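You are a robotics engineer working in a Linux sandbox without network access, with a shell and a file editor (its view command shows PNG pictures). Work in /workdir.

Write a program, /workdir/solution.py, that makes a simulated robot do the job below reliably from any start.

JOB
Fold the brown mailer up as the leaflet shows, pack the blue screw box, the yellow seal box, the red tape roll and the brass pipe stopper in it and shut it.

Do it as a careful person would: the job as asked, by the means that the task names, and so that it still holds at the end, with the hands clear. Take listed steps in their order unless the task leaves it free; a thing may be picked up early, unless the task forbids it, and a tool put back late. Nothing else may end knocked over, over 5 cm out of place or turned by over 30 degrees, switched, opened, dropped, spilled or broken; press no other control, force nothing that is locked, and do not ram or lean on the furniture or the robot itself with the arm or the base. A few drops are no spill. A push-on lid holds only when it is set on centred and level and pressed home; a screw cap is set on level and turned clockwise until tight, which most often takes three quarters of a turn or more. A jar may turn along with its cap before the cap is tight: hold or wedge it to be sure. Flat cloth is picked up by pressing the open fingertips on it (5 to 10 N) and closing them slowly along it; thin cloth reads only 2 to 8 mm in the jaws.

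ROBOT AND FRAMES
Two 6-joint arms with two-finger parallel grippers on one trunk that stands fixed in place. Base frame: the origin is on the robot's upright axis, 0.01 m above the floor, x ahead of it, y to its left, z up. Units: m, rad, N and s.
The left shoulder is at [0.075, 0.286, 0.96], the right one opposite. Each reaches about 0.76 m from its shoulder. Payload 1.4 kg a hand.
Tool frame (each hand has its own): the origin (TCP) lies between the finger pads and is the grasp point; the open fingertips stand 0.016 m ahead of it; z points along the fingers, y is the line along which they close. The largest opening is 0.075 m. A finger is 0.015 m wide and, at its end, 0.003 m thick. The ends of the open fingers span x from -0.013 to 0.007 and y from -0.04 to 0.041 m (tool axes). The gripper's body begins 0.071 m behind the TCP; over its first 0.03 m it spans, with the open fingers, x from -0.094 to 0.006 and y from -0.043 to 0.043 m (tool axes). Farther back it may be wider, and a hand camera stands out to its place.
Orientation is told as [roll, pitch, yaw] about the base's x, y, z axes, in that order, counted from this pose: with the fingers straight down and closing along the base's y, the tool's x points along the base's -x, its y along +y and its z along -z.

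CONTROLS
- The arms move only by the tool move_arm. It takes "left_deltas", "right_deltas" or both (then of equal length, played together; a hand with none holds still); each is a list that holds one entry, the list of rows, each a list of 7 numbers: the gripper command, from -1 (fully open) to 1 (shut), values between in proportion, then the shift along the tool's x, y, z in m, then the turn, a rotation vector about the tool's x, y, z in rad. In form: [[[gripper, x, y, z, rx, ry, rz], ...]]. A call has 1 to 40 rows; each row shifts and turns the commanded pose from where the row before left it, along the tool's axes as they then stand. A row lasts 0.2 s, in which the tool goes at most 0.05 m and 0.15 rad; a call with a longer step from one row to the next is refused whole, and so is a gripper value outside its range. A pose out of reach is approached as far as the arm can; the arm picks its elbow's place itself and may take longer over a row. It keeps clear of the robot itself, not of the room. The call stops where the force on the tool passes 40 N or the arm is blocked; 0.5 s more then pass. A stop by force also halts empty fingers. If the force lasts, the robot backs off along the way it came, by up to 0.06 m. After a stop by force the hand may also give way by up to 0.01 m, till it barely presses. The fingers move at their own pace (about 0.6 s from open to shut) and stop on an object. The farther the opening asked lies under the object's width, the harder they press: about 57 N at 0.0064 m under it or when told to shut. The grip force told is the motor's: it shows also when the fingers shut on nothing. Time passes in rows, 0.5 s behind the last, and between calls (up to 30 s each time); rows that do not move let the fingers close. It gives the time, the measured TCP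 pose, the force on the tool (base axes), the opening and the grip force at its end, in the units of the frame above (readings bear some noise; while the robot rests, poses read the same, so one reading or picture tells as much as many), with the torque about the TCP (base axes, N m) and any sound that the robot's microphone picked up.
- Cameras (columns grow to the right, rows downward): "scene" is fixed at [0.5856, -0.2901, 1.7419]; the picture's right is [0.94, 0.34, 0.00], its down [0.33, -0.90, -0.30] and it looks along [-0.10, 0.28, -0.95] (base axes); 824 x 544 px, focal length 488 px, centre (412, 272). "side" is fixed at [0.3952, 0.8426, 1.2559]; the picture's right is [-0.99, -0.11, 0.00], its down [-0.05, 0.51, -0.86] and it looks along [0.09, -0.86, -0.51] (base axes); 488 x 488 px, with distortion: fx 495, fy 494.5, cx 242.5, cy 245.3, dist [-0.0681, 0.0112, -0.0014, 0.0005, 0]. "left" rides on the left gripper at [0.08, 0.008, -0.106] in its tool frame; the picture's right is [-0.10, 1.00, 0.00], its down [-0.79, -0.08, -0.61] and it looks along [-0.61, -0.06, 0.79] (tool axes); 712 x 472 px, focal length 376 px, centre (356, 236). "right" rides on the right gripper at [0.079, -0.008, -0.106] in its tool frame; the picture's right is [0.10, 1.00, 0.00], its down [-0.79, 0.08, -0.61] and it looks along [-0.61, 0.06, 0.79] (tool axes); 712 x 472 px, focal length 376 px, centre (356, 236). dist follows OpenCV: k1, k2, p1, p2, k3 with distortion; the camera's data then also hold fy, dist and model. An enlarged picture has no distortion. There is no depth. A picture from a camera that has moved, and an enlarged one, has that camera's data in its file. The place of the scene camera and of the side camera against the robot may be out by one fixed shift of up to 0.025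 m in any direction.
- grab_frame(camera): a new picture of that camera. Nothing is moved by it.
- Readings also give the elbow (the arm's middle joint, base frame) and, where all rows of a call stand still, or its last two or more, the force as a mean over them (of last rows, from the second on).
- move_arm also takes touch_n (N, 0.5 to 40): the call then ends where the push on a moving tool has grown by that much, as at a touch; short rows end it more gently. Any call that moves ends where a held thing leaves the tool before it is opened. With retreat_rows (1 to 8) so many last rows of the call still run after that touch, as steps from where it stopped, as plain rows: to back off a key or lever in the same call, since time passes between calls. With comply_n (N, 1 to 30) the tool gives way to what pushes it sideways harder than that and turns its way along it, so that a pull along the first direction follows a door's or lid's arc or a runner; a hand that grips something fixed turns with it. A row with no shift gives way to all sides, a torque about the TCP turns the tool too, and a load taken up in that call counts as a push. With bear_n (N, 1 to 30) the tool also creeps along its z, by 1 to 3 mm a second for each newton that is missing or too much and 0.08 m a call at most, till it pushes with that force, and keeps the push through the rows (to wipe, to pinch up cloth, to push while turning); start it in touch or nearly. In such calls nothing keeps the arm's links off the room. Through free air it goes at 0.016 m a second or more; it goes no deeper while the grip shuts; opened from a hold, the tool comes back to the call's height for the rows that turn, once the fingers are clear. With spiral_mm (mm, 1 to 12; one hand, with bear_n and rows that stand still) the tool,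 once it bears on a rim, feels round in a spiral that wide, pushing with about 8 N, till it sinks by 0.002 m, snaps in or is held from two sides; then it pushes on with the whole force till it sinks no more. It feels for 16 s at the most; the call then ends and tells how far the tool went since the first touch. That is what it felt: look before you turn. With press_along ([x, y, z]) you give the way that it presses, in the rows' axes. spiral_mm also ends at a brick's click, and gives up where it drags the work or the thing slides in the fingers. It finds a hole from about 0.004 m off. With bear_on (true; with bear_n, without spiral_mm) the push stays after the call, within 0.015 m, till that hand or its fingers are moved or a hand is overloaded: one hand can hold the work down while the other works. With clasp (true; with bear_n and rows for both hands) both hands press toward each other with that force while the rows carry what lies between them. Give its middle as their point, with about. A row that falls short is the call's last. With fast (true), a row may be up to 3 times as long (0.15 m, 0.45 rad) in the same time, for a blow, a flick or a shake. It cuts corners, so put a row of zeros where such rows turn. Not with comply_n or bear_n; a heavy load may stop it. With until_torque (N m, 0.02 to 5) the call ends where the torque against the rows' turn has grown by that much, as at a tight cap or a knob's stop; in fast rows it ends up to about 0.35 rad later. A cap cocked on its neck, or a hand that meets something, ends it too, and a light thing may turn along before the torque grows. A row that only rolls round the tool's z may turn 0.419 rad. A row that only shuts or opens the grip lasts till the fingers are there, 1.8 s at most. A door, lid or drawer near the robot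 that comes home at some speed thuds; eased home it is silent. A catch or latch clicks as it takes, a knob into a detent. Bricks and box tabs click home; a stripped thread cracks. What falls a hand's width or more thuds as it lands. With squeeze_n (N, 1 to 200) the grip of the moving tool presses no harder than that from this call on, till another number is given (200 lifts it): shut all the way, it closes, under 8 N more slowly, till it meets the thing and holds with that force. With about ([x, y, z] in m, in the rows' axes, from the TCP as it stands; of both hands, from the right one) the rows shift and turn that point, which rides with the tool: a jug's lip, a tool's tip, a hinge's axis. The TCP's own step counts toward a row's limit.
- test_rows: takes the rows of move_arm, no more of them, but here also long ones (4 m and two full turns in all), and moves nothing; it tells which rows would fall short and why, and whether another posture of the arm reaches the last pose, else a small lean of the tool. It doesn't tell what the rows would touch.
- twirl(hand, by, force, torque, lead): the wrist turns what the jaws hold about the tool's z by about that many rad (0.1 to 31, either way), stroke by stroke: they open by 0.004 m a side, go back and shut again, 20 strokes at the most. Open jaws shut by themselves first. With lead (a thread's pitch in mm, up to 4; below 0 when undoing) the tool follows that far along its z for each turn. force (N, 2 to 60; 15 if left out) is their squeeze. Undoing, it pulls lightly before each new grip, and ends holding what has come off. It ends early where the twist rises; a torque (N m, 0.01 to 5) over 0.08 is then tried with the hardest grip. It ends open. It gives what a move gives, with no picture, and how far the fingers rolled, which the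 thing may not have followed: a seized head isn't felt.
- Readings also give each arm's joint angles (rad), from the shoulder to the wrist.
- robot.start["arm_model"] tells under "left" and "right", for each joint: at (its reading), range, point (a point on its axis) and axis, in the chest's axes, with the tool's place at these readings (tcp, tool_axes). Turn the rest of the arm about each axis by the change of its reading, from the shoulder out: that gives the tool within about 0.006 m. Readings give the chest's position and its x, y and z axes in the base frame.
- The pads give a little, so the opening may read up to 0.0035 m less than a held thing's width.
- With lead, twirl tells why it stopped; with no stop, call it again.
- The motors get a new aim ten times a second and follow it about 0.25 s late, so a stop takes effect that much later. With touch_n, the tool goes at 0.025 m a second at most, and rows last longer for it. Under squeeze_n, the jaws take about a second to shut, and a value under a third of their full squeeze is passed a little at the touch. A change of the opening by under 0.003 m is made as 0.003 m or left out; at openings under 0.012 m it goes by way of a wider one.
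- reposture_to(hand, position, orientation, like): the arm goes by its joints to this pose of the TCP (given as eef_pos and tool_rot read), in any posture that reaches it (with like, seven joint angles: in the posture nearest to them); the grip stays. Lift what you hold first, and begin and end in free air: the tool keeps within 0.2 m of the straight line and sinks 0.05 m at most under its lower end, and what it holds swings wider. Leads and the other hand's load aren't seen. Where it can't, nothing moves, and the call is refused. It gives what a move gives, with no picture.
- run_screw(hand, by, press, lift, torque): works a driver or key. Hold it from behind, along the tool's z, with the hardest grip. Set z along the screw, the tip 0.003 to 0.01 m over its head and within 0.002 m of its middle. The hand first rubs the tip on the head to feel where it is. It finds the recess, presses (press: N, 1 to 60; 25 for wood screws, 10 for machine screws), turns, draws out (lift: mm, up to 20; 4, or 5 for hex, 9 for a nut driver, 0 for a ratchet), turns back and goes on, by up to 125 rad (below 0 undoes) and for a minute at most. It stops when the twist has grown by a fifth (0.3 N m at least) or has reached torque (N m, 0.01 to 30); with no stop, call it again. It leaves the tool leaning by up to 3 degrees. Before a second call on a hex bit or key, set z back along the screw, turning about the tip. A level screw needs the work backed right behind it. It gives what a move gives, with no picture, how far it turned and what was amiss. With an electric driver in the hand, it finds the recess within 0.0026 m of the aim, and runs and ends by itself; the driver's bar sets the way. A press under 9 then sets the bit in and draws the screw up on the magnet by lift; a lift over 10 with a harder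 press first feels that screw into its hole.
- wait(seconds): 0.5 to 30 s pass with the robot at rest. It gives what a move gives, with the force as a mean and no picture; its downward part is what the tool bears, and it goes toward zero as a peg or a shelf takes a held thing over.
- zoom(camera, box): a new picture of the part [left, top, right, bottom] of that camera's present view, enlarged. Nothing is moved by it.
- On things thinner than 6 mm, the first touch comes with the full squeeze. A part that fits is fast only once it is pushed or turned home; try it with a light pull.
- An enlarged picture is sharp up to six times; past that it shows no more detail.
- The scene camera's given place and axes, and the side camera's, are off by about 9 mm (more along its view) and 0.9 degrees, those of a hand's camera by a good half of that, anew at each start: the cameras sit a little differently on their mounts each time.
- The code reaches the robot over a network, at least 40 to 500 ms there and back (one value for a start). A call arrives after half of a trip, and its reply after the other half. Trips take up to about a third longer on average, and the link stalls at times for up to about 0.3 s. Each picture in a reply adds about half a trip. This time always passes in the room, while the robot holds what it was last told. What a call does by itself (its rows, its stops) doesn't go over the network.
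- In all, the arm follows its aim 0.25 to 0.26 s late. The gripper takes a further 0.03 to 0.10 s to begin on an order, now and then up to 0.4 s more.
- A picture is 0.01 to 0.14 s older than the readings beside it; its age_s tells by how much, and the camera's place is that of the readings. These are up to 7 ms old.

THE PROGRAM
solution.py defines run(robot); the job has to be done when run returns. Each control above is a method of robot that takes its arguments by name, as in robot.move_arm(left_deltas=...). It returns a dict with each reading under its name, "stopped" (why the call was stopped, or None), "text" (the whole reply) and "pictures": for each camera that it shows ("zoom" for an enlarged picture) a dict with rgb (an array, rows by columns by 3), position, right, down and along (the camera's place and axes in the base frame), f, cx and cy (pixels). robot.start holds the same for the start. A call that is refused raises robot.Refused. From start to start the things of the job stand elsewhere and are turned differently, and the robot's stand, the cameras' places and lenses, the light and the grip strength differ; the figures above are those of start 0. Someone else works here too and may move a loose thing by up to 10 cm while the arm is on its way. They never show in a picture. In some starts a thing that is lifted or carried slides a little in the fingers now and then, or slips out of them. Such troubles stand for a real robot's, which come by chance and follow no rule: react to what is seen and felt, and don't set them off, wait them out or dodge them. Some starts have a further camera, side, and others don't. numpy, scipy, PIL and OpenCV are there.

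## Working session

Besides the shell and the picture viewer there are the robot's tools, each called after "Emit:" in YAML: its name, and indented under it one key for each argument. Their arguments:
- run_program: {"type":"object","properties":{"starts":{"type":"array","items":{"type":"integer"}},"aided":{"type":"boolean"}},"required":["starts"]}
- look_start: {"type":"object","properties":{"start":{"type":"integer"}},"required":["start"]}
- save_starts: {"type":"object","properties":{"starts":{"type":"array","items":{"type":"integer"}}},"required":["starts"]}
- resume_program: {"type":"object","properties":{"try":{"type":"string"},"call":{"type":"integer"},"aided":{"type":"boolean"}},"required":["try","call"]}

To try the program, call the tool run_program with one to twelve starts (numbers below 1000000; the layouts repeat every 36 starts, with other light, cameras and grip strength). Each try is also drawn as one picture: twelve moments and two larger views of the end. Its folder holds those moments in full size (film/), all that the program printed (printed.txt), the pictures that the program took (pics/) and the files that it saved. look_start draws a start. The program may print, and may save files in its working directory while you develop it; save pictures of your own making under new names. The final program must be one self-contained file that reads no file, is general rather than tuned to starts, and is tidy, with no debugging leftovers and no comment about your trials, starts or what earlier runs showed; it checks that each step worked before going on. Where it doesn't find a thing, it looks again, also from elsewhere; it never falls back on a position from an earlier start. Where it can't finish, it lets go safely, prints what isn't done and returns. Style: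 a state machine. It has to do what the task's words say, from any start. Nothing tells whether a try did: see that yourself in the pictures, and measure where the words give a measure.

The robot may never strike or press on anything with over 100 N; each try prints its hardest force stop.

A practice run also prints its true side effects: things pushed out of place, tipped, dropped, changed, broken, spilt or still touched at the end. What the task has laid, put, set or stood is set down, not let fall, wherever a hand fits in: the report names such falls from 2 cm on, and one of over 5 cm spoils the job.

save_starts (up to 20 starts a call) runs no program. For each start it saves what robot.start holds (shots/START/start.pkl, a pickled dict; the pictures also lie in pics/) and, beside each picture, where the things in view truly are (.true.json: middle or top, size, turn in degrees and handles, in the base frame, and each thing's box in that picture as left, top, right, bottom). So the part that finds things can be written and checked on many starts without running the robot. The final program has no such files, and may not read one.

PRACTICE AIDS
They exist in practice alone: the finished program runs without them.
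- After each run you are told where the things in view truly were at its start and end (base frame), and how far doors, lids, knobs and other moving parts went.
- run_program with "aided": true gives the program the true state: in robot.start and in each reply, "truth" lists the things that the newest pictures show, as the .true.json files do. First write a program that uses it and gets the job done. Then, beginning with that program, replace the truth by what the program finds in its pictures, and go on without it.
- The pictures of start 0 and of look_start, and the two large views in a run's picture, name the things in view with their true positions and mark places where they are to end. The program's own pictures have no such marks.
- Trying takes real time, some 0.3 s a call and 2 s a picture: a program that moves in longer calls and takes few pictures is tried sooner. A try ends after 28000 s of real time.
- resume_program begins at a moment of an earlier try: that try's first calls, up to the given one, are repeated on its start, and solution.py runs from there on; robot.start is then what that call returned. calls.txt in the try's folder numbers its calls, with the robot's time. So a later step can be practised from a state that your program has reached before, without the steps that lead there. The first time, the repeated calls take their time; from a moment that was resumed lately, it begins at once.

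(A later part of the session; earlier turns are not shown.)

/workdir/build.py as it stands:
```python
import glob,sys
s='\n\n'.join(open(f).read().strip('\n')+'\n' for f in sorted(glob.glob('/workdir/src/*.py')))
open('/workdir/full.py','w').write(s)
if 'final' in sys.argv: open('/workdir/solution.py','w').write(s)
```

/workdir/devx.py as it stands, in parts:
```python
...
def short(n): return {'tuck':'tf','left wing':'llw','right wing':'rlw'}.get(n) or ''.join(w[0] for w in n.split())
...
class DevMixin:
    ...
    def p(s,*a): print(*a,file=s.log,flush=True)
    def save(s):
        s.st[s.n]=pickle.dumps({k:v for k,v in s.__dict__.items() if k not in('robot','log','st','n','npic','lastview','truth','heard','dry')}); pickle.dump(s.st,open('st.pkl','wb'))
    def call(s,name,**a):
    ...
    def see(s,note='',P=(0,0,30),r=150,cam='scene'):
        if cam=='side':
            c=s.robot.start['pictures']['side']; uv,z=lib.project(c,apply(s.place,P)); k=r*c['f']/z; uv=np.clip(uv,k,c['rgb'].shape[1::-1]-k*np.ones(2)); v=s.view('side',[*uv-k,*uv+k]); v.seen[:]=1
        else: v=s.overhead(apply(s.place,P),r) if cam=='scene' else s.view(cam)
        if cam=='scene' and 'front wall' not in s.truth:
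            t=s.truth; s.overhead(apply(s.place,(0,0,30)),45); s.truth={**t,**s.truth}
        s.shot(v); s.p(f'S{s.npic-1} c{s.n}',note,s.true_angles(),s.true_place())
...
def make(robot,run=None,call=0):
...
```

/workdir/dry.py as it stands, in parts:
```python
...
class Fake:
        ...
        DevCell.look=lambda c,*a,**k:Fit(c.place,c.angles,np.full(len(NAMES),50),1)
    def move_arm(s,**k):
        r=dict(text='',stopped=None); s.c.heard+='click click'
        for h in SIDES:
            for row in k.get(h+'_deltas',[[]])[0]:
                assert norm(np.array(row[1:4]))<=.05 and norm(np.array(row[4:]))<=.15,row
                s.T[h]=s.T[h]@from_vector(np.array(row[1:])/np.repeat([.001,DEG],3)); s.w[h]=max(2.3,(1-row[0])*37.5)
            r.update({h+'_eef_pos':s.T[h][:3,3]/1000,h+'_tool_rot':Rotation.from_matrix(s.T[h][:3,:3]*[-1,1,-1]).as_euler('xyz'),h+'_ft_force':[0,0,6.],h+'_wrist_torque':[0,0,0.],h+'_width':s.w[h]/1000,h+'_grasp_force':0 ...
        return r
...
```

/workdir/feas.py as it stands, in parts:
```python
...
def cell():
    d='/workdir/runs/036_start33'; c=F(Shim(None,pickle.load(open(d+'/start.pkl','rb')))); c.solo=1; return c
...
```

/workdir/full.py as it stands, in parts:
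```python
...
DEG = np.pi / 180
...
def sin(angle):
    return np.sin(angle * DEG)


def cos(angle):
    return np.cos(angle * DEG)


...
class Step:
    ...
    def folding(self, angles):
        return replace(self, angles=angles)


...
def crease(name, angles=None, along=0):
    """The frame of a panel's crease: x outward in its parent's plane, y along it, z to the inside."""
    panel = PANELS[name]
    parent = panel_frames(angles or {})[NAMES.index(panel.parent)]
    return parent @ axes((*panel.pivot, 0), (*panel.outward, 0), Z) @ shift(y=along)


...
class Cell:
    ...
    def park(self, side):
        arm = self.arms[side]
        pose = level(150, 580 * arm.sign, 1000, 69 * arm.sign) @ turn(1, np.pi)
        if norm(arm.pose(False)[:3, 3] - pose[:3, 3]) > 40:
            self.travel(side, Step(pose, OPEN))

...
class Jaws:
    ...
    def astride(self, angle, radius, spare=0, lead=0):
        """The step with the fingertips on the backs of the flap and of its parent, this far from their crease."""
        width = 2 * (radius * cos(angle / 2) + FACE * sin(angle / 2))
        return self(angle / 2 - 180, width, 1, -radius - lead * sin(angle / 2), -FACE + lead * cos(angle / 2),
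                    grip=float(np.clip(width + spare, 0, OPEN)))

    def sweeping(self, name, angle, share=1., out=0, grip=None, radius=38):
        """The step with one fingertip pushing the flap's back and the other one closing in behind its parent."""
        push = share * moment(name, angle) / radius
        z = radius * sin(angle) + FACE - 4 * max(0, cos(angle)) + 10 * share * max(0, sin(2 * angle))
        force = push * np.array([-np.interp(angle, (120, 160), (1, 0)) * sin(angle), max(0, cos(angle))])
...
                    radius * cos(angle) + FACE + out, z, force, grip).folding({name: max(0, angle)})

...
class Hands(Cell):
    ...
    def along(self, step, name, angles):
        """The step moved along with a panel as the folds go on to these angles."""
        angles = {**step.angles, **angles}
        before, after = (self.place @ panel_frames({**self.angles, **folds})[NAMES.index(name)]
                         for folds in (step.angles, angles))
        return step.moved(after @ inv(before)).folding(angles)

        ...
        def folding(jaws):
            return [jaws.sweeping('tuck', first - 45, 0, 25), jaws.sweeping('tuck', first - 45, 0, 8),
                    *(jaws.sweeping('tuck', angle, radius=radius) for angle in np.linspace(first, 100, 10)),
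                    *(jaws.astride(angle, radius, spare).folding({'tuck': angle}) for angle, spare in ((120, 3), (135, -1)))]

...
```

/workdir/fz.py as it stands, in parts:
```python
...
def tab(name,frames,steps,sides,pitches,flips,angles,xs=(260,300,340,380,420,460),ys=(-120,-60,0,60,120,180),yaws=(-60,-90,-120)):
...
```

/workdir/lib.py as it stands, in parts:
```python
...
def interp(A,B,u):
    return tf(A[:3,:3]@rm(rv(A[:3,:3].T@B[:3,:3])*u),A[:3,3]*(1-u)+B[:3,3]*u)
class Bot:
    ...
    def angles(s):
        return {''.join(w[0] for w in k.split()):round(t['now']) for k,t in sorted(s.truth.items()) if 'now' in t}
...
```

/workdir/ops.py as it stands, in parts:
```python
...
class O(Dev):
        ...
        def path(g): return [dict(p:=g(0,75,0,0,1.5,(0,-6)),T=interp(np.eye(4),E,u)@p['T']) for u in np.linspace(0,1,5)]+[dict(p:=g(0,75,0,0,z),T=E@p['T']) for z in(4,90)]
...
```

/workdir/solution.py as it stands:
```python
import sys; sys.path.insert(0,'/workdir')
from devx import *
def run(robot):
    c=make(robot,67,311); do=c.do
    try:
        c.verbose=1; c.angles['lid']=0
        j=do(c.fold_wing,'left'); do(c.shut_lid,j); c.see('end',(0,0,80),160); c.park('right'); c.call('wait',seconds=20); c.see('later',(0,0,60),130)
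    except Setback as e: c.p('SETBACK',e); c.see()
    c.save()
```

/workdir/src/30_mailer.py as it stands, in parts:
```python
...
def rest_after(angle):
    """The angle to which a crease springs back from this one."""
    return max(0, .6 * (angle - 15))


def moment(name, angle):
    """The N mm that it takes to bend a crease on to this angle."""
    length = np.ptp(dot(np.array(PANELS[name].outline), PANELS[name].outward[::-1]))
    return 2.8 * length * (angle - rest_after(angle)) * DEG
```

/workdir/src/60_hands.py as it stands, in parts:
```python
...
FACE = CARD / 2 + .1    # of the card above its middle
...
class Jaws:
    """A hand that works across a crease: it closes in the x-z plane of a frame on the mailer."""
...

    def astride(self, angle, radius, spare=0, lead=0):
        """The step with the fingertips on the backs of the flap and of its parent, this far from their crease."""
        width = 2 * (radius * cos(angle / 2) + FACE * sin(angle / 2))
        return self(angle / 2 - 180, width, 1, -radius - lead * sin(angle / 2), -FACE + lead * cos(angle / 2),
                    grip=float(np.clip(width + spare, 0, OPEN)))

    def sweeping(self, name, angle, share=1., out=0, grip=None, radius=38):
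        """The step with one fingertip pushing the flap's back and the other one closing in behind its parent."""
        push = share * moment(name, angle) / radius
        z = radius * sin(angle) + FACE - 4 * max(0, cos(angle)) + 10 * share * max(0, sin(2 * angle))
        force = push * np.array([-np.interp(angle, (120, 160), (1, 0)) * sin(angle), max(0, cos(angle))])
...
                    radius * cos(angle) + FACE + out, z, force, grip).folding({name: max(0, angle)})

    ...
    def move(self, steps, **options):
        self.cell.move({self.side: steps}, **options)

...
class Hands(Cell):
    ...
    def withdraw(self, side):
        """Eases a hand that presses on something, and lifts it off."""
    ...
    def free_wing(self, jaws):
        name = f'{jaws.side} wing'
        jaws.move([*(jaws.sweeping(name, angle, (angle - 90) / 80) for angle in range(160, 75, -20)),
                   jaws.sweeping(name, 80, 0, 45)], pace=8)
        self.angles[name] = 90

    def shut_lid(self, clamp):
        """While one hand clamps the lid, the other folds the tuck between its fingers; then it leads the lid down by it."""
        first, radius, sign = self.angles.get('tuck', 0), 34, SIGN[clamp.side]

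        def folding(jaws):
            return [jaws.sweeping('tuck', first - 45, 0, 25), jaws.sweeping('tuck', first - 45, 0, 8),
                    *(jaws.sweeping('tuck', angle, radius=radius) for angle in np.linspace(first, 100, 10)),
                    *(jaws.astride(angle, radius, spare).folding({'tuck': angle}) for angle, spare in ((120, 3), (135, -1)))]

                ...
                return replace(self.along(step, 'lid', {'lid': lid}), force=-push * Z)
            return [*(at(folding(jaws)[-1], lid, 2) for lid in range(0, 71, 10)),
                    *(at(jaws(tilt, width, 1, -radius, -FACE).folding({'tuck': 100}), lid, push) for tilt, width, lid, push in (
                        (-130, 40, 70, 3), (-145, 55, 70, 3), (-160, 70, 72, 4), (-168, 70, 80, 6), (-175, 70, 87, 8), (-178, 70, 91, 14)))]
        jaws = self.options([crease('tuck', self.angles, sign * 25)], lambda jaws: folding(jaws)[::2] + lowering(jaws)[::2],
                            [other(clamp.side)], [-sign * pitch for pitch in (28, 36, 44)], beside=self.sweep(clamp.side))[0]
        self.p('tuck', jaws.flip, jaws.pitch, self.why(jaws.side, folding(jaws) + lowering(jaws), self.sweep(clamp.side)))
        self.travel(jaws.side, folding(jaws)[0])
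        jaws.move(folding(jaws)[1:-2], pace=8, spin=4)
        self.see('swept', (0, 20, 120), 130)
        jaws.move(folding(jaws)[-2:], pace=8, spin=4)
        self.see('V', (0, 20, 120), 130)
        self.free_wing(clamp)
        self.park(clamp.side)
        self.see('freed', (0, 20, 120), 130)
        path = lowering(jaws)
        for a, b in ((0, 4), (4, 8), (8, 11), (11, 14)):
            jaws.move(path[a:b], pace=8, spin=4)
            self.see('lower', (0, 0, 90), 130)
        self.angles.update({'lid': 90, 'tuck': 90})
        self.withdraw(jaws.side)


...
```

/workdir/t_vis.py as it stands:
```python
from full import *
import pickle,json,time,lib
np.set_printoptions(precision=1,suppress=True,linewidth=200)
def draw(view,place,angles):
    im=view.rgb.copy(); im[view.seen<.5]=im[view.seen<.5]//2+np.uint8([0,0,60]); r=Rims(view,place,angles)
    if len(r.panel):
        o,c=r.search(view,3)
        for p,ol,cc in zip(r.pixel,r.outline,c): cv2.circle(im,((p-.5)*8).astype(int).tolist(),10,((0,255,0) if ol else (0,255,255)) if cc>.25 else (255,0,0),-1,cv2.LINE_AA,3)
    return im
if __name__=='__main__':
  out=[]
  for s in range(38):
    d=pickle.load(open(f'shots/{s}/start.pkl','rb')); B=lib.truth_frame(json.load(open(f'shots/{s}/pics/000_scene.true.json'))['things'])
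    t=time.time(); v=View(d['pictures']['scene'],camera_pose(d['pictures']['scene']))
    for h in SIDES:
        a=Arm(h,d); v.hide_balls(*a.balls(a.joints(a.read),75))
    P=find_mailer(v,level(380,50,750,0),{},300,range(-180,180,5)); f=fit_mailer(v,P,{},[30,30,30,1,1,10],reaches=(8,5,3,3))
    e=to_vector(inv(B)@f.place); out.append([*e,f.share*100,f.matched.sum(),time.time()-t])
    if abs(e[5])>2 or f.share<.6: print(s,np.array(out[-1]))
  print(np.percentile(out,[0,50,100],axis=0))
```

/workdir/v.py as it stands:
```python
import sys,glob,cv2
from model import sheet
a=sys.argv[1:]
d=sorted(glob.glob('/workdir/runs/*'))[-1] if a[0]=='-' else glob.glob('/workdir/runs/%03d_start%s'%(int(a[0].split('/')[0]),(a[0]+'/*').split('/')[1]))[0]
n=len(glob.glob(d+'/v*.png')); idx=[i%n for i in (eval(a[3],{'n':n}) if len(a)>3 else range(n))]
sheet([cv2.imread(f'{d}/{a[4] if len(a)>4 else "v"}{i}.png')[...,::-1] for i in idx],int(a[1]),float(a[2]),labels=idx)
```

```bash
cd /workdir && cat > /tmp/t.py <<'E'
import sys; sys.path.insert(0,'/workdir')
from fz import *
n='left wing'; A=B|{'tuck':0,'right wing':90}
K=dict(xs=(300,330,360,390,420),ys=(-30,0,30,60,120),yaws=(-80,-90,-100,-110))
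tab('sweep',[crease(n,A,22)],lambda j:[j.sweeping(n,-50,0,45)]+[j.sweeping(n,a) for a in(0,45,90,130,170)],['left'],(36,42,48,54),(-1,),A,**K)
A|={'left wing':90}
def steps(j):
    v=j.astride(135,34).folding({'tuck':135})
    return [j.sweeping('tuck',-45,0,15)]+[j.sweeping('tuck',a,radius=34) for a in(0,50,100)]+[j.astride(120,34).folding({'tuck':120})]+[j.cell.along(v,'lid',{'lid':l}) for l in(0,35,70)]
tab('tuck',[crease('tuck',A,-25)],steps,['right'],(12,20,28,36,44),(1,-1),A,**K)
E
python3 /tmp/t.py
```

```text
sweep ys (-30, 0, 30, 60, 120) yaws (-80, -90, -100, -110) 4
300        .       .       .13l36   52l36   |       .08l42   22l36   39l36   51l54   |20l42   34l36   45l36   48l54   36l54   |41l48   40l54   36l54   30l54   19l54   |
330        .       .00l48   14l42   48l36   |01l48   12l42   25l36   40l36   47l54   |25l36   37l36   44l48   43l54   29l54   |33l54   29l54   25l54   20l54   08l54   |
360        .       .02l48   15l42   46l36   |05l48   14l42   27l36   41l36   42l54   |28l36   38l42   40l54   34l54   20l54   |18l54   15l54   10l54   05l54          .|
390        .       .04l48   15l42   43l36   |08l48   17l42   28l36   41l36   35l54   |32l36   35l54   29l54   23l54   07l54   |       .       .       .       .       .|
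420        .       .06l48   16l42   41l36   |10l48   19l42   30l36   38l48   26l54   |24l54   19l54   13l54   05l54          .|       .       .       .       .       .|
tuck ys (-30, 0, 30, 60, 120) yaws (-80, -90, -100, -110) 10
300 09R44   13R44   06R44          .       .|       .       .       .       .       .|       .       .       .       .       .|       .       .       .       .       .|
330 12R44   17R44   11R44   02R44          .|07R44   05r36   05r36   05r36   05r44   |08r28   08r28   08r28   08r28   05r36   |09r36   09r36   09r36   09r36   09r36   |
360 00R44   04R44   08R44   07R44          .|12r44   17r44   21r44   24r44          .|24r36   25r36   25r36   25r36   22r44   |25r36   25r36   25r36   25r36   25r36   |
390        .       .       .       .       .|14R44   05R44          .       .       .|29r44   38r44   38r44   38r44   30r44   |37r36   37r36   37r36   37r36   35r36   |
420        .       .       .       .       .|04R44   08R44          .       .       .|16r44   22r44   26r44   17r44          .|43r44   45r44   45r44   45r44   45r44   |
```

```bash
cd /workdir && sed -i "s/c.verbose=1; c.angles\['lid'\]=0/c.verbose=0; c.angles['lid']=0; c.place=c.place@shift(y=5); do(c.tow,level(380,20,c.height,-100)); c.verbose=1/" solution.py; python3 dry.py
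```

```text
== 311 tow
choose left -1 0 35 -56 0 ease 0.39
== 316 fold_wing left
wing 48 lee 0.25 trunk 84 oth 84 card 12:l/17@19 q 57 61 74 49 75 42 87 51 48 93
hold [ 35.  -56.5   0. ] 1 -20 0.22216640023784767
== 323 shut_lid
tuck -1 44 lee 0.41 trunk 45 oth 45 card 27:l/17@14 q 24 74 53 55 -43 14 131 -3 65 -30Traceback (most recent call last):
  File "/workdir/dry.py", line 21, in <module>
    t=time.time(); f=Fake(); solution.run(f); print('dry ok',f.c.n,round(time.time()-t))
                             ~~~~~~~~~~~~^^^
  File "/workdir/solution.py", line 7, in run
    j=do(c.fold_wing,'left'); do(c.shut_lid,j); c.see('end',(0,0,80),160); c.park('right'); c.call('wait',seconds=20); c.see('later',(0,0,60),130)
                                                                                            ~~~~~~^^^^^^^^^^^^^^^^^^^
  File "/workdir/devx.py", line 17, in call
    r=super().call(name,**a); s.n+=1; s.t=r.get('t')
  File "/workdir/full.py", line 626, in call
    reply = getattr(self.robot, name)(**arguments)
            ~~~~~~~^^^^^^^^^^^^^^^^^^
  File "/workdir/devx.py", line 85, in __getattr__
    def __getattr__(s,k): return getattr(s._r,k)
                                 ~~~~~~~^^^^^^^^
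AttributeError: 'Fake' object has no attribute 'wait'
```

```bash
cd /workdir && sed -i "s/    def move_arm(s,\*\*k):/    def wait(s,**k): return s.move_arm()\n    def move_arm(s,**k):/" dry.py; python3 dry.py | tail -1
```

```text
dry ok 335 1
```

Emit:
resume_program:
  try: "067_start33"
  call: 311
  aided: true

```text
start 33: the program ran to its end; ended at 856 s after 37 calls; force stops 0; side effects: none; picture: runs/068_start33/film.png
truly, at the start (base frame, m): brown mailer middle [0.355, 0.037, 0.753], turned -67.0 degrees; blue screw box middle [0.567, -0.235, 0.764], turned 122.0 degrees; brown mailer inside top [0.359, 0.039, 0.755], turned -67.0 degrees; yellow seal box middle [0.546, -0.317, 0.764], turned 122.0 degrees; red tape roll middle [0.655, -0.261, 0.764], turned 118.0 degrees; brass pipe stopper middle [0.627, -0.192, 0.766], turned 118.0 degrees; brown mailer front wall middle [0.274, 0.002, 0.753], turned to 0.0 degrees (shut 90.0, open 0.0); brown mailer left front ear middle [0.23, 0.109, 0.753], turned to -0.0 degrees (shut 90.0, open 0.0); brown mailer left outer wall middle [0.306, 0.153, 0.753], turned to -0.0 degrees (shut 90.0, open 0.0); brown mailer left wall top middle [0.292, 0.186, 0.753], turned to 0.0 degrees (shut 90.0, open 0.0); brown mailer right front ear middle [0.32, -0.103, 0.753], turned to -0.0 degrees (shut 90.0, open 0.0); brown mailer back wall middle [0.438, 0.072, 0.753], turned to -0.0 degrees (shut 90.0, open 0.0); brown mailer left inner wall middle [0.279, 0.219, 0.753], turned to 0.0 degrees (shut 90.0, open 0.0); brown mailer left back ear middle [0.391, 0.177, 0.753], turned to 0.0 degrees (shut 90.0, open 0.0); brown mailer right outer wall middle [0.405, -0.079, 0.753], turned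 to -0.0 degrees (shut 90.0, open 0.0); brown mailer right inner wall middle [0.432, -0.145, 0.753], turned to 0.0 degrees (shut 90.0, open 0.0)
truly, at the end (base frame, m): brown mailer middle [0.411, 0.01, 0.753], turned -85.0 degrees; blue screw box middle [0.567, -0.235, 0.764], turned 122.0 degrees; brown mailer inside top [0.415, 0.01, 0.755], turned -85.0 degrees; yellow seal box middle [0.546, -0.317, 0.764], turned 122.0 degrees; red tape roll middle [0.655, -0.261, 0.764], turned 118.0 degrees; brass pipe stopper middle [0.627, -0.192, 0.766], turned 118.0 degrees
truly, parts that move: brown mailer front wall turns from 90 (shut) to 0 (open) degrees: 0 at the start, 0 to 91.2 on the way, 89.4 at the end; brown mailer left front ear turns from 90 (shut) to 0 (open) degrees: -0 at the start, -0 to 89.5 on the way, 89.5 at the end; brown mailer left outer wall turns from 90 (shut) to 0 (open) degrees: -0 at the start, -0 to 89.6 on the way, 89.6 at the end; brown mailer left wall top turns from 90 (shut) to 0 (open) degrees: 0 at the start, 0 to 89.4 on the way, 89.2 at the end; brown mailer right front ear turns from 90 (shut) to 0 (open) degrees: -0 at the start, -0 to 89.5 on the way, 89.5 at the end; brown mailer back wall turns from 90 (shut) to 0 (open) degrees: -0 at the start, -0 to 91.2 on the way, 90.8 at the end; brown mailer left inner wall turns from 90 (shut) to 0 (open) degrees: 0 at the start, 0 to 90.2 on the way, 90.2 at the end; brown mailer left back ear turns from 90 (shut) to 0 (open) degrees: 0 at the start, 0 to 0 on the way, 0 at the end
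```

```bash
cd /workdir && ./lg 150; python3 v.py - 3 0.5 "[1,2,3,4,5,6,7,8,9]" r
```

```text
#### 068_start33
== 311 tow
choose left -1 0 35 -56 0 ease 0.39
== 316 fold_wing left
wing 48 lee 0.25 trunk 84 oth 84 card 12:l/17@19 q 57 61 74 49 75 42 87 51 48 93
hold [ 35.  -56.5   0. ] 1 -20 0.22216640023784767
 c319 hold_box in -1.6 -1.9 48.1 out 1.1 48.1 a-0.8 w2.7 F -1 -1 18
 c321 fold_wing in -30.9 2.9 10.7 out -31.0 4.2 a-91.2 w6.5 F 3 -1 1
S0 c322 sweep llw172 l-2 tf50 @-2 5 -2 y0 t0
== 324 shut_lid
tuck -1 44 lee 0.38 trunk 52 oth 52 card 27:tf/16@15 q 26 71 54 55 -44 15 130 -2 64 -31
 c326 shut_lid in 0.6 -10.9 33.5 out 2.0 -11.3 a-88.2 w44.8 F 20 -7 2
S1 c328 swept llw172 l3 rlw90 tf49 @1 7 4 y3 t6
 c329 shut_lid in -11.1 3.0 21.3 out -21.2 -4.9 a-111.2 w28.1 F 4 -1 -2
S2 c330 V llw172 l-3 rlw90 @0 5 -1 y3 t1
 c331 free_wing in 56.0 2.5 39.7 out 55.9 -18.1 a-90.0 w57.8 F -0 -0 0
S3 c334 freed llw103 l-3 rlw90 tf5 @-2 -4 3 y-1 t4
 c335 shut_lid in -29.1 5.5 56.4 out -23.8 28.4 a-79.2 w28.5 F 10 -3 -0
S4 c336 lower llw103 l8 rlw90 tf29 @-5 -5 -2 y-1 t0
 c337 shut_lid in -84.0 12.6 93.4 out -62.6 75.2 a-40.4 w28.1 F 4 1 1
S5 c338 lower llw103 l56 rlw90 tf15 @-12 11 -2 y-1 t0
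 c339 shut_lid in -79.2 2.3 137.0 out -73.7 66.1 a-85.6 w71.1 F 4 0 0
S6 c340 lower llw103 l59 rlw90 tf-19 @-10 7 -2 y-1 t0
 c341 shut_lid in -110.2 -6.5 150.5 out -106.9 79.2 a-87.4 w71.4 F 21 -5 3
S7 c342 lower llw103 l89 rlw90 tf-56 @-4 2 -2 y0 t0
S8 c344 end llw103 l50 rlw90 tf-10 @-7 6 -2 y-2 t0
S9 c348 later  @4 32 -2 y15 t0
```

View /workdir/pics/m.png

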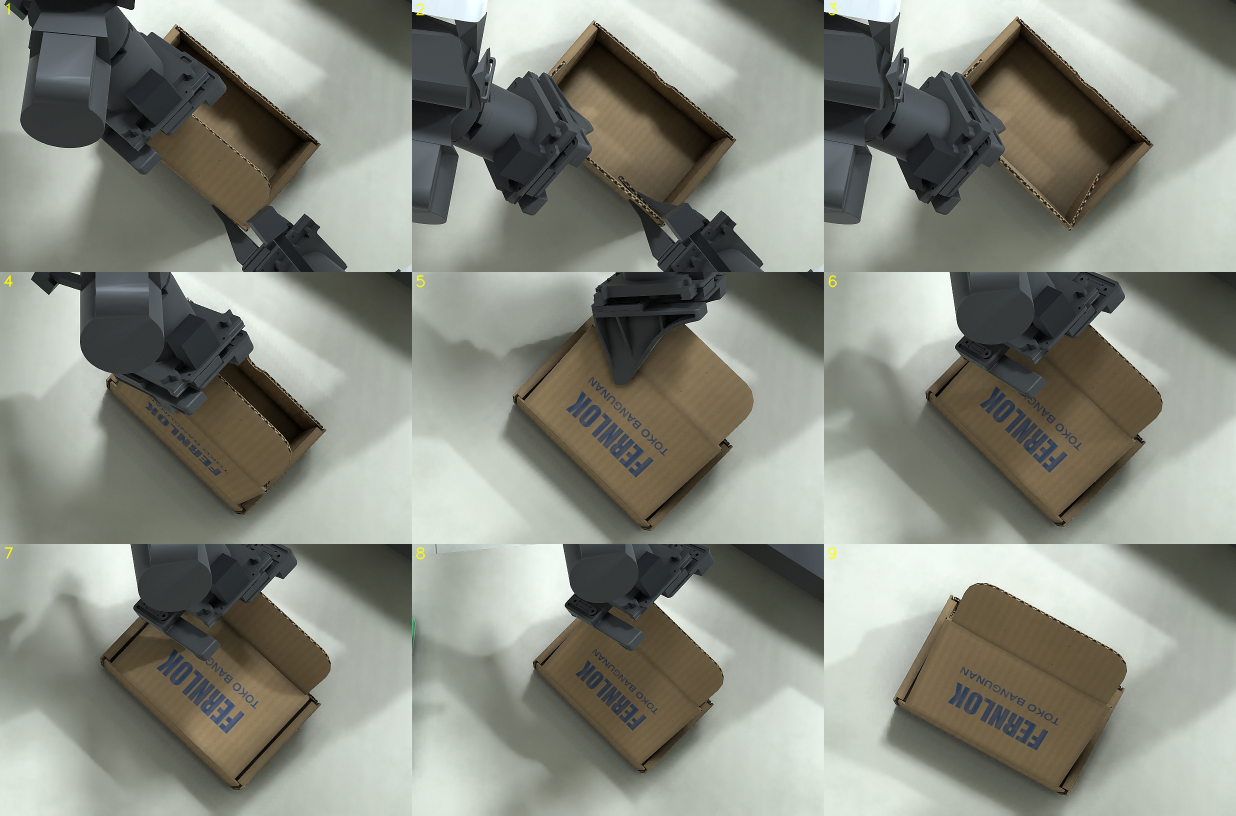

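```bash
cd /workdir && python3 - <<'E'
s=open('src/30_mailer.py').read()
s=s.replace('''def moment(name, angle):
    """The N mm that it takes to bend a crease on to this angle."""''','''def moment(name, angle, rest=0):
    """The N mm that it takes to bend a crease on from its rest to this angle."""''')
s=s.replace("(angle - rest_after(angle)) * DEG","(angle - max(rest, rest_after(angle))) * DEG")
open('src/30_mailer.py','w').write(s)
s=open('src/60_hands.py').read()
s=s.replace('''        push = share * moment(name, angle) / radius
        z = radius * sin(angle) + FACE - 4 * max(0, cos(angle)) + 10 * share * max(0, sin(2 * angle))
        force = push * np.array([-np.interp(angle, (120, 160), (1, 0)) * sin(angle), max(0, cos(angle))])
''','''        push = share * moment(name, angle, self.cell.angles.get(name, 0)) / radius
        force = push * np.array([-np.interp(angle, (120, 160), (1, 0)) * sin(angle), max(0, cos(angle))])
        z = radius * sin(angle) + FACE - 4 * max(0, cos(angle)) + 3 * force[1]      # the parent gives way
''')
s=s.replace('''        jaws.move([*(jaws.sweeping(name, angle, (angle - 90) / 80) for angle in range(160, 75, -20)),
                   jaws.sweeping(name, 80, 0, 45)], pace=8)
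        self.angles[name] = 90
''','''        self.angles[name] = 95
        jaws.move([*(jaws.sweeping(name, angle) for angle in (160, 140, 120, 95)),
                   jaws.sweeping(name, 80, 0), jaws.sweeping(name, 80, 0, 45)], pace=8)
''')
open('src/60_hands.py','w').write(s)
E
cat > solution.py <<'E'
import sys; sys.path.insert(0,'/workdir')
from devx import *
def run(robot):
    c=make(robot,68,324); do=c.do
    try:
        c.verbose=1
        j=Jaws(c,'left',crease('left wing',c.angles,22),-1,48); do(c.shut_lid,j); c.see('end',(0,0,80),160); c.park('right'); c.call('wait',seconds=20); c.see('later',(0,0,60),130)
    except Setback as e: c.p('SETBACK',e); c.see()
    c.save()
E
python3 build.py; python3 dry.py
```

```text
== 324 shut_lid
tuck -1 44 lee 0.38 trunk 52 oth 52 card 27:tf/16@15 q 26 71 54 55 -44 15 130 -2 64 -31
dry ok 336 1
```

Emit:
resume_program:
  try: "068_start33"
  call: 324
  aided: true

```text
start 33: the program ran to its end; ended at 855 s after 25 calls; force stops 0; side effects: none; picture: runs/069_start33/film.png
truly, at the start (base frame, m): brown mailer middle [0.355, 0.037, 0.753], turned -67.0 degrees; blue screw box middle [0.567, -0.235, 0.764], turned 122.0 degrees; brown mailer inside top [0.359, 0.039, 0.755], turned -67.0 degrees; yellow seal box middle [0.546, -0.317, 0.764], turned 122.0 degrees; red tape roll middle [0.655, -0.261, 0.764], turned 118.0 degrees; brass pipe stopper middle [0.627, -0.192, 0.766], turned 118.0 degrees; brown mailer front wall middle [0.274, 0.002, 0.753], turned to 0.0 degrees (shut 90.0, open 0.0); brown mailer left front ear middle [0.23, 0.109, 0.753], turned to -0.0 degrees (shut 90.0, open 0.0); brown mailer left outer wall middle [0.306, 0.153, 0.753], turned to -0.0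 degrees (shut 90.0, open 0.0); brown mailer left wall top middle [0.292, 0.186, 0.753], turned to 0.0 degrees (shut 90.0, open 0.0); brown mailer right front ear middle [0.32, -0.103, 0.753], turned to -0.0 degrees (shut 90.0, open 0.0); brown mailer back wall middle [0.438, 0.072, 0.753], turned to -0.0 degrees (shut 90.0, open 0.0); brown mailer left inner wall middle [0.279, 0.219, 0.753], turned to 0.0 degrees (shut 90.0, open 0.0); brown mailer left back ear middle [0.391, 0.177, 0.753], turned to 0.0 degrees (shut 90.0, open 0.0); brown mailer right outer wall middle [0.405, -0.079, 0.753], turned to -0.0 degrees (shut 90.0, open 0.0); brown mailer right inner wall middle [0.432, -0.145, 0.753], turned to 0.0 degrees (shut 90.0, open 0.0)
truly, at the end (base frame, m): brown mailer middle [0.388, 0.009, 0.753], turned -101.0 degrees; blue screw box middle [0.567, -0.235, 0.764], turned 122.0 degrees; brown mailer inside top [0.392, 0.008, 0.755], turned -101.0 degrees; yellow seal box middle [0.546, -0.317, 0.764], turned 122.0 degrees; red tape roll middle [0.655, -0.261, 0.764], turned 118.0 degrees; brass pipe stopper middle [0.627, -0.192, 0.766], turned 118.0 degrees
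truly, parts that move: brown mailer front wall turns from 90 (shut) to 0 (open) degrees: 0 at the start, 0 to 90.3 on the way, 89.3 at the end; brown mailer left front ear turns from 90 (shut) to 0 (open) degrees: -0 at the start, -0 to -0 on the way, -0 at the end; brown mailer left outer wall turns from 90 (shut) to 0 (open) degrees: -0 at the start, -0 to 89.6 on the way, 89.6 at the end; brown mailer left wall top turns from 90 (shut) to 0 (open) degrees: 0 at the start, 0 to 89.3 on the way, 89.2 at the end; brown mailer right front ear turns from 90 (shut) to 0 (open) degrees: -0 at the start, -0 to 89.5 on the way, 89.5 at the end; brown mailer back wall turns from 90 (shut) to 0 (open) degrees: -0 at the start, -0 to 91 on the way, 91 at the end; brown mailer left inner wall turns from 90 (shut) to 0 (open) degrees: 0 at the start, 0 to 90.2 on the way, 90.2 at the end; brown mailer left back ear turns from 90 (shut) to 0 (open) degrees: 0 at the start, 0 to 0 on the way, 0 at the end
```

```bash
cd /workdir && ./lg 150; python3 v.py - 3 0.45 "[0,1,2,3,4,5,6,7,8]" r
```

```text
#### 069_start33
== 324 shut_lid
tuck -1 44 lee 0.38 trunk 52 oth 52 card 27:tf/16@15 q 26 71 54 55 -44 15 130 -2 64 -31
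 c326 shut_lid in -12.1 -9.1 42.8 out -13.0 -2.3 a-91.1 w45.2 F 2 1 0
S0 c328 swept llw172 rlw90 tf108 @1 6 -0 y2 t2
 c329 shut_lid in -9.3 -1.0 25.5 out -20.4 -0.3 a-113.2 w28.1 F 5 -2 -2
S1 c331 V llw172 rlw90 tf116 @1 6 -1 y1 t0
 c332 free_wing in 55.7 2.4 40.8 out 54.9 -17.0 a-90.8 w57.8 F -1 -1 1
S2 c335 freed llw103 rlw90 tf114 @-2 7 -2 y1 t0
 c336 shut_lid in -36.8 3.1 75.3 out -34.0 47.0 a-84.4 w28.5 F 7 -2 2
S3 c337 lower llw103 l30 rlw90 tf115 @-5 10 -2 y1 t0
 c338 shut_lid in -98.8 1.7 96.7 out -77.9 77.3 a-42.9 w28.5 F 3 0 0
S4 c339 lower llw103 l69 rlw90 tf109 @-4 21 -2 y1 t0
 c340 shut_lid in -84.0 -4.6 142.6 out -81.3 73.2 a-87.8 w69.5 F 1 0 0
S5 c341 lower llw103 l70 rlw90 tf104 @-0 19 -2 y0 t0
 c342 shut_lid in -113.5 -13.3 154.6 out -112.5 85.4 a-89.2 w69.2 F 22 -6 3
S6 c343 lower l92 rlw90 tf88 @9 11 -2 y-1 t0
S7 c345 end l92 rlw90 tf88 @9 10 -2 y-1 t0
S8 c349 later  @9 10 -2 y-1 t0
```

View /workdir/pics/m.png

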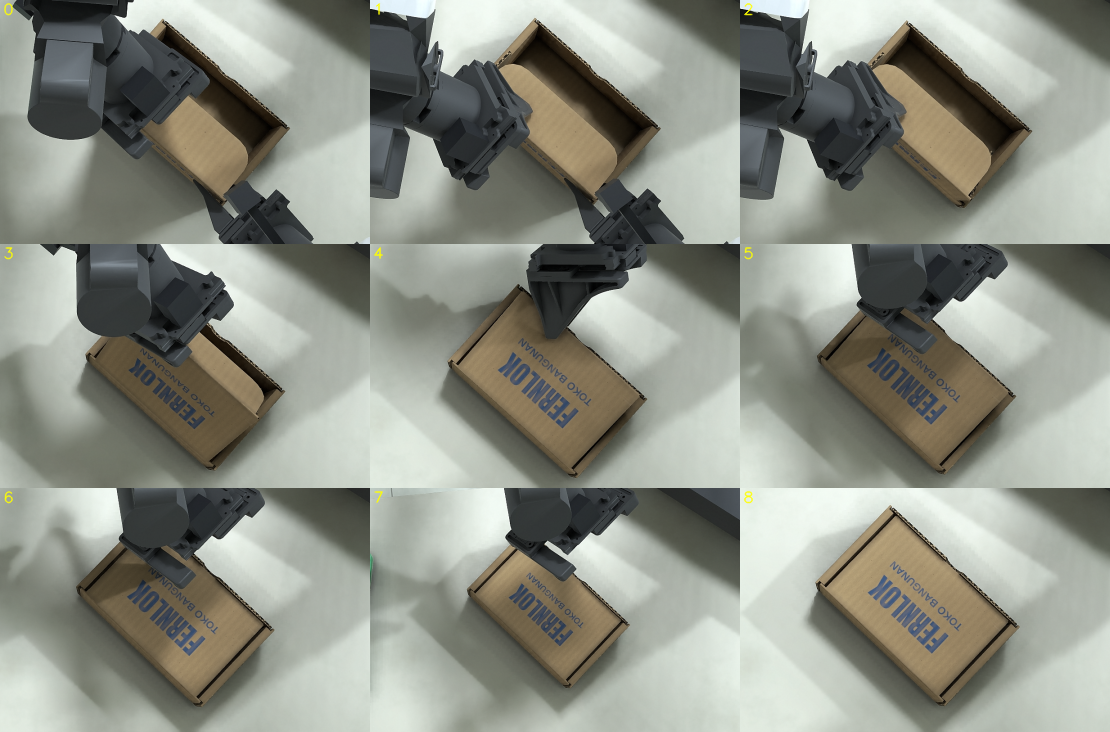

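```bash
cd /workdir
python3 - <<'E'
s=open('src/60_hands.py').read()
s=s.replace("def sweeping(self, name, angle, share=1., out=0, grip=None, radius=38):","def sweeping(self, name, angle, share=1., out=0, grip=None, radius=38, lean=0):")
s=s.replace('''        return self(-90, max(6, z + np.interp(angle, (80, 100, 120), (20, 10, 2))), -1,''','''        return self(-90 - lean, max(6, z + np.interp(angle, (80, 100, 120), (20, 10, 1.5))) / cos(lean), -1,''')
s=s.replace('''                    *(jaws.sweeping('tuck', angle, radius=radius) for angle in np.linspace(first, 100, 10)),
                    *(jaws.astride(angle, radius, spare).folding({'tuck': angle}) for angle, spare in ((120, 3), (135, -1)))]''',
'''                    *(jaws.sweeping('tuck', angle, radius=radius, lean=np.interp(angle, (45, 100, 125, 180), (0, 28, 27, 0)))
                      for angle in np.linspace(first, top, 14))]''')
s=s.replace("def shut_lid(self, clamp):","def shut_lid(self, clamp, top=130):")
s=s.replace("folding(jaws)[1:-2]","folding(jaws)[1:-5]").replace("folding(jaws)[-2:]","folding(jaws)[-5:]")
a=s.index('    def astride(self'); b=s.index('    def sweeping(self')
s=s[:a]+s[b:]
open('src/60_hands.py','w').write(s)
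E
sed -i "s/do(c.shut_lid,j);/fw=c.free_wing; Hands.free_wing=lambda s,j,f=Hands.free_wing:(f(s,j),s.call('wait',seconds=20)); do(c.shut_lid,j,150);/" solution.py
python3 build.py; python3 dry.py
```

```text
== 324 shut_lid
tuck -1 44 lee 0.40 trunk 43 oth 43 card 24:l/17@19 q 26 71 54 55 -44 15 130 -2 64 -31
dry ok 337 1
```

Emit:
resume_program:
  try: "068_start33"
  call: 324
  aided: true

```text
start 33: the program ran to its end; ended at 876 s after 27 calls; force stops 0; side effects: none; picture: runs/070_start33/film.png
truly, at the start (base frame, m): brown mailer middle [0.355, 0.037, 0.753], turned -67.0 degrees; blue screw box middle [0.567, -0.235, 0.764], turned 122.0 degrees; brown mailer inside top [0.359, 0.039, 0.755], turned -67.0 degrees; yellow seal box middle [0.546, -0.317, 0.764], turned 122.0 degrees; red tape roll middle [0.655, -0.261, 0.764], turned 118.0 degrees; brass pipe stopper middle [0.627, -0.192, 0.766], turned 118.0 degrees; brown mailer front wall middle [0.274, 0.002, 0.753], turned to 0.0 degrees (shut 90.0, open 0.0); brown mailer left front ear middle [0.23, 0.109, 0.753], turned to -0.0 degrees (shut 90.0, open 0.0); brown mailer left outer wall middle [0.306, 0.153, 0.753], turned to -0.0 degrees (shut 90.0, open 0.0); brown mailer left wall top middle [0.292, 0.186, 0.753], turned to 0.0 degrees (shut 90.0, open 0.0); brown mailer right front ear middle [0.32, -0.103, 0.753], turned to -0.0 degrees (shut 90.0, open 0.0); brown mailer back wall middle [0.438, 0.072, 0.753], turned to -0.0 degrees (shut 90.0, open 0.0); brown mailer left inner wall middle [0.279, 0.219, 0.753], turned to 0.0 degrees (shut 90.0, open 0.0); brown mailer left back ear middle [0.391, 0.177, 0.753], turned to 0.0 degrees (shut 90.0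, open 0.0); brown mailer right outer wall middle [0.405, -0.079, 0.753], turned to -0.0 degrees (shut 90.0, open 0.0); brown mailer right inner wall middle [0.432, -0.145, 0.753], turned to 0.0 degrees (shut 90.0, open 0.0)
truly, at the end (base frame, m): brown mailer middle [0.373, 0.023, 0.753], turned -94.0 degrees; blue screw box middle [0.567, -0.235, 0.764], turned 122.0 degrees; yellow seal box middle [0.546, -0.317, 0.764], turned 122.0 degrees; red tape roll middle [0.655, -0.261, 0.764], turned 118.0 degrees; brass pipe stopper middle [0.627, -0.192, 0.766], turned 118.0 degrees
truly, parts that move: brown mailer front wall turns from 90 (shut) to 0 (open) degrees: 0 at the start, 0 to 89.4 on the way, 89.4 at the end; brown mailer left front ear turns from 90 (shut) to 0 (open) degrees: -0 at the start, -0 to 89.5 on the way, 89.5 at the end; brown mailer left outer wall turns from 90 (shut) to 0 (open) degrees: -0 at the start, -0 to 89.6 on the way, 89.6 at the end; brown mailer left wall top turns from 90 (shut) to 0 (open) degrees: 0 at the start, 0 to 89.2 on the way, 89.2 at the end; brown mailer right front ear turns from 90 (shut) to 0 (open) degrees: -0 at the start, -0 to 89.5 on the way, 89.5 at the end; brown mailer back wall turns from 90 (shut) to 0 (open) degrees: -0 at the start, -0 to 91.2 on the way, 91 at the end; brown mailer left inner wall turns from 90 (shut) to 0 (open) degrees: 0 at the start, 0 to 90.2 on the way, 90.2 at the end; brown mailer left back ear turns from 90 (shut) to 0 (open) degrees: 0 at the start, 0 to 89.5 on the way, 89.5 at the end
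```

```bash
cd /workdir && ./lg 150
```

```text
#### 070_start33
== 324 shut_lid
tuck -1 44 lee 0.40 trunk 43 oth 43 card 24:l/17@19 q 26 71 54 55 -44 15 130 -2 64 -31
 c326 shut_lid in -22.0 -6.1 27.1 out -40.0 -12.3 a-114.5 w43.3 F 5 2 -1
S0 c328 swept llw172 l2 rlw90 tf127 @2 5 2 y3 t4
 c329 shut_lid in -28.8 -8.1 16.6 out -34.1 -4.4 a-104.1 w21.7 F -2 0 -3
S1 c331 V llw172 rlw90 tf150 @5 8 1 y3 t1
  c332 STOP stopped in row 2 (right hand): the held thing left the tool; the commanded pose is now the measured one
 c333 free_wing in 55.4 -0.6 38.8 out 55.1 -19.7 a-90.2 w58.5 F -0 -1 1
S2 c337 freed llw169 rlw90 tf152 @10 6 -0 y11 t1
 c338 shut_lid in -43.2 -0.8 53.4 out -37.9 34.1 a-74.5 w20.1 F 5 -1 -1
S3 c339 lower llw170 l18 rlw90 tf153 @-1 -4 -2 y9 t0
 c340 shut_lid in -93.2 1.3 84.7 out -76.6 73.5 a-34.2 w20.1 F 4 -1 1
S4 c341 lower llw169 l62 rlw90 tf153 @-8 1 -2 y8 t0
 c342 shut_lid in -87.2 -2.8 140.4 out -84.4 69.8 a-87.7 w70.7 F 2 -0 0
S5 c343 lower llw103 l67 rlw90 tf105 @-6 -2 -2 y7 t0
 c344 shut_lid in -115.0 -10.6 151.2 out -113.3 81.4 a-88.6 w69.9 F 24 -7 4
S6 c345 lower llw103 l92 rlw90 tf93 @-1 -7 -2 y6 t0
S7 c347 end llw103 l65 rlw90 tf105 @-2 -8 -2 y6 t0
S8 c351 later  @-2 -8 -2 y6 t0
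```

```bash
cd /workdir
cat > solution.py <<'E'
import sys; sys.path.insert(0,'/workdir')
from devx import *
def run(robot):
    c=make(robot,67,298); do=c.do
    try:
        c.verbose=0; n='right wing'
        j=Jaws(c,'right',crease(n,c.angles,-22),1,-42)
        j.move([j.sweeping(n,-50,0,45),j.sweeping(n,-50,0,12)])
        for top,dwell,sq in((110,0,25),(110,2,25),(110,8,25),(110,25,25),(170,0,25),(170,15,25),(170,1,200)):
            first=c.angles.get(n,0); go=[j.sweeping(n,a) for a in np.linspace(first,min(top,160),10)]+[j.sweeping(n,170,grip=0)]*3*(top>160)
            c.angles[n]=rest=rest_after(top); back=[j.sweeping(n,a) for a in np.linspace(min(top,160),rest,5)]+[j.sweeping(n,rest-22,0)]
            if dwell: j.move(go,squeeze=sq); c.call('wait',seconds=dwell); c.see('held',(50,20,90),130); j.move(back)
            else: j.move(go+back,squeeze=sq)
            c.see(f'{top} {dwell} {sq}',(50,20,90),130)
    except Setback as e: c.p('SETBACK',e); c.see()
    c.save()
E
python3 dry.py
```

```text
dry ok 316 0
```

Emit:
resume_program:
  try: "067_start33"
  call: 298
  aided: true

```text
start 33: the program ran to its end; ended at 825 s after 30 calls; force stops 0; side effects: order box front is still touched; picture: runs/071_start33/film.png
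truly, at the start (base frame, m): brown mailer middle [0.355, 0.037, 0.753], turned -67.0 degrees; blue screw box middle [0.567, -0.235, 0.764], turned 122.0 degrees; brown mailer inside top [0.359, 0.039, 0.755], turned -67.0 degrees; yellow seal box middle [0.546, -0.317, 0.764], turned 122.0 degrees; red tape roll middle [0.655, -0.261, 0.764], turned 118.0 degrees; brass pipe stopper middle [0.627, -0.192, 0.766], turned 118.0 degrees; brown mailer front wall middle [0.274, 0.002, 0.753], turned to 0.0 degrees (shut 90.0, open 0.0); brown mailer left front ear middle [0.23, 0.109, 0.753], turned to -0.0 degrees (shut 90.0, open 0.0); brown mailer left outer wall middle [0.306, 0.153, 0.753], turned to -0.0 degrees (shut 90.0, open 0.0); brown mailer left wall top middle [0.292, 0.186, 0.753], turned to 0.0 degrees (shut 90.0, open 0.0); brown mailer right front ear middle [0.32, -0.103, 0.753], turned to -0.0 degrees (shut 90.0, open 0.0); brown mailer back wall middle [0.438, 0.072, 0.753], turned to -0.0 degrees (shut 90.0, open 0.0); brown mailer left inner wall middle [0.279, 0.219, 0.753], turned to 0.0 degrees (shut 90.0, open 0.0); brown mailer left back ear middle [0.391, 0.177, 0.753], turned to 0.0 degrees (shut 90.0, open 0.0); brown mailer right outer wall middle [0.405, -0.079, 0.753], turned to -0.0 degrees (shut 90.0, open 0.0); brown mailer right inner wall middle [0.432, -0.145, 0.753], turned to 0.0 degrees (shut 90.0, open 0.0)
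truly, at the end (base frame, m): brown mailer middle [0.404, 0.001, 0.753], turned -90.0 degrees; blue screw box middle [0.567, -0.235, 0.764], turned 122.0 degrees; brown mailer inside top [0.408, 0.001, 0.755], turned -90.0 degrees; yellow seal box middle [0.546, -0.317, 0.764], turned 122.0 degrees; red tape roll middle [0.655, -0.261, 0.764], turned 118.0 degrees; brass pipe stopper middle [0.627, -0.192, 0.766], turned 118.0 degrees; brown mailer right lid wing middle [0.44, -0.075, 0.874], turned to 103.5 degrees (shut 90.0, open 0.0); brown mailer front wall middle [0.348, 0.001, 0.786], turned to 90.5 degrees (shut 90.0, open 0.0); brown mailer left wall top middle [0.404, 0.092, 0.818], turned to 89.3 degrees (shut 90.0, open 0.0); brown mailer left inner wall middle [0.404, 0.088, 0.787], turned to 90.1 degrees (shut 90.0, open 0.0); brown mailer left outer wall middle [0.404, 0.095, 0.786], turned to 89.6 degrees (shut 90.0, open 0.0); brown mailer right wall top middle [0.404, -0.089, 0.818], turned to 90.2 degrees (shut 90.0, open 0.0); brown mailer right back ear middle [0.436, -0.089, 0.785], turned to 89.5 degrees (shut 90.0, open 0.0); brown mailer lid middle [0.463, 0.001, 0.873], turned to -1.3 degrees (shut 90.0, open 0.0); brown mailer right outer wall middle [0.404, -0.092, 0.786], turned to 89.6 degrees (shut 90.0, open 0.0); brown mailer right inner wall middle [0.404, -0.085, 0.786], turned to 89.1 degrees (shut 90.0, open 0.0)
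truly, parts that move: brown mailer front wall turns from 90 (shut) to 0 (open) degrees: 0 at the start, 0 to 90.5 on the way, 90.5 at the end; brown mailer left front ear turns from 90 (shut) to 0 (open) degrees: -0 at the start, -0 to -0 on the way, -0 at the end; brown mailer left outer wall turns from 90 (shut) to 0 (open) degrees: -0 at the start, -0 to 89.6 on the way, 89.6 at the end; brown mailer left wall top turns from 90 (shut) to 0 (open) degrees: 0 at the start, 0 to 89.4 on the way, 89.3 at the end; brown mailer right front ear turns from 90 (shut) to 0 (open) degrees: -0 at the start, -0 to 89.5 on the way, 89.5 at the end; brown mailer back wall turns from 90 (shut) to 0 (open) degrees: -0 at the start, -0 to 90.2 on the way, 89.5 at the end; brown mailer left inner wall turns from 90 (shut) to 0 (open) degrees: 0 at the start, 0 to 90.1 on the way, 90.1 at the end; brown mailer left back ear turns from 90 (shut) to 0 (open) degrees: 0 at the start, 0 to 0 on the way, 0 at the end
```

```bash
cd /workdir && ./lg 150
```

```text
#### 071_start33
S0 c301 110 0 25 rlw57 @-1 4 -2 y0 t0
S1 c304 held rlw119 tf50 @-1 4 -2 y0 t0
S2 c306 110 2 25 rlw67 @-1 4 -2 y0 t0
S3 c309 held rlw119 tf50 @-1 4 -2 y0 t0
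S4 c311 110 8 25 rlw70 @-1 4 -2 y0 t0
S5 c314 held l-2 rlw118 tf50 @-1 4 -2 y0 t0
S6 c316 110 25 25 rlw70 @-1 4 -2 y0 t0
S7 c318 170 0 25 rlw85 @-1 4 -2 y0 t0
S8 c321 held rlw172 tf50 @-1 4 -2 y0 t0
S9 c323 170 15 25 rlw103 @-1 4 -2 y0 t0
S10 c326 held rlw172 tf50 @-1 4 -2 y0 t0
S11 c328 170 1 200 rlw104 @-1 4 -2 y0 t0
```

```bash
cd /workdir
python3 - <<'E'
s=open('src/60_hands.py').read()
s=s.replace('''        self.angles.update({'lid': 90, 'tuck': 90})
        self.withdraw(jaws.side)
''','''        self.call('wait', seconds=10)
        self.angles.update({'lid': 90, 'tuck': 90})
        self.withdraw(jaws.side)
''')
open('src/60_hands.py','w').write(s)
E
cat > solution.py <<'E'
import sys; sys.path.insert(0,'/workdir')
from devx import *
def run(robot):
    c=make(robot,68,324); do=c.do
    try:
        c.verbose=1
        j=Jaws(c,'left',crease('left wing',c.angles,22),-1,48); do(c.shut_lid,j,128); c.see('end',(0,0,80),160); c.call('wait',seconds=30); c.see('later',(0,0,80),160)
    except Setback as e: c.p('SETBACK',e); c.see()
    c.save()
E
python3 build.py; python3 dry.py
```

```text
== 324 shut_lid
tuck -1 44 lee 0.40 trunk 55 oth 55 card 29:l/17@20 q 26 71 54 55 -44 15 130 -2 64 -31
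dry ok 336 1
```

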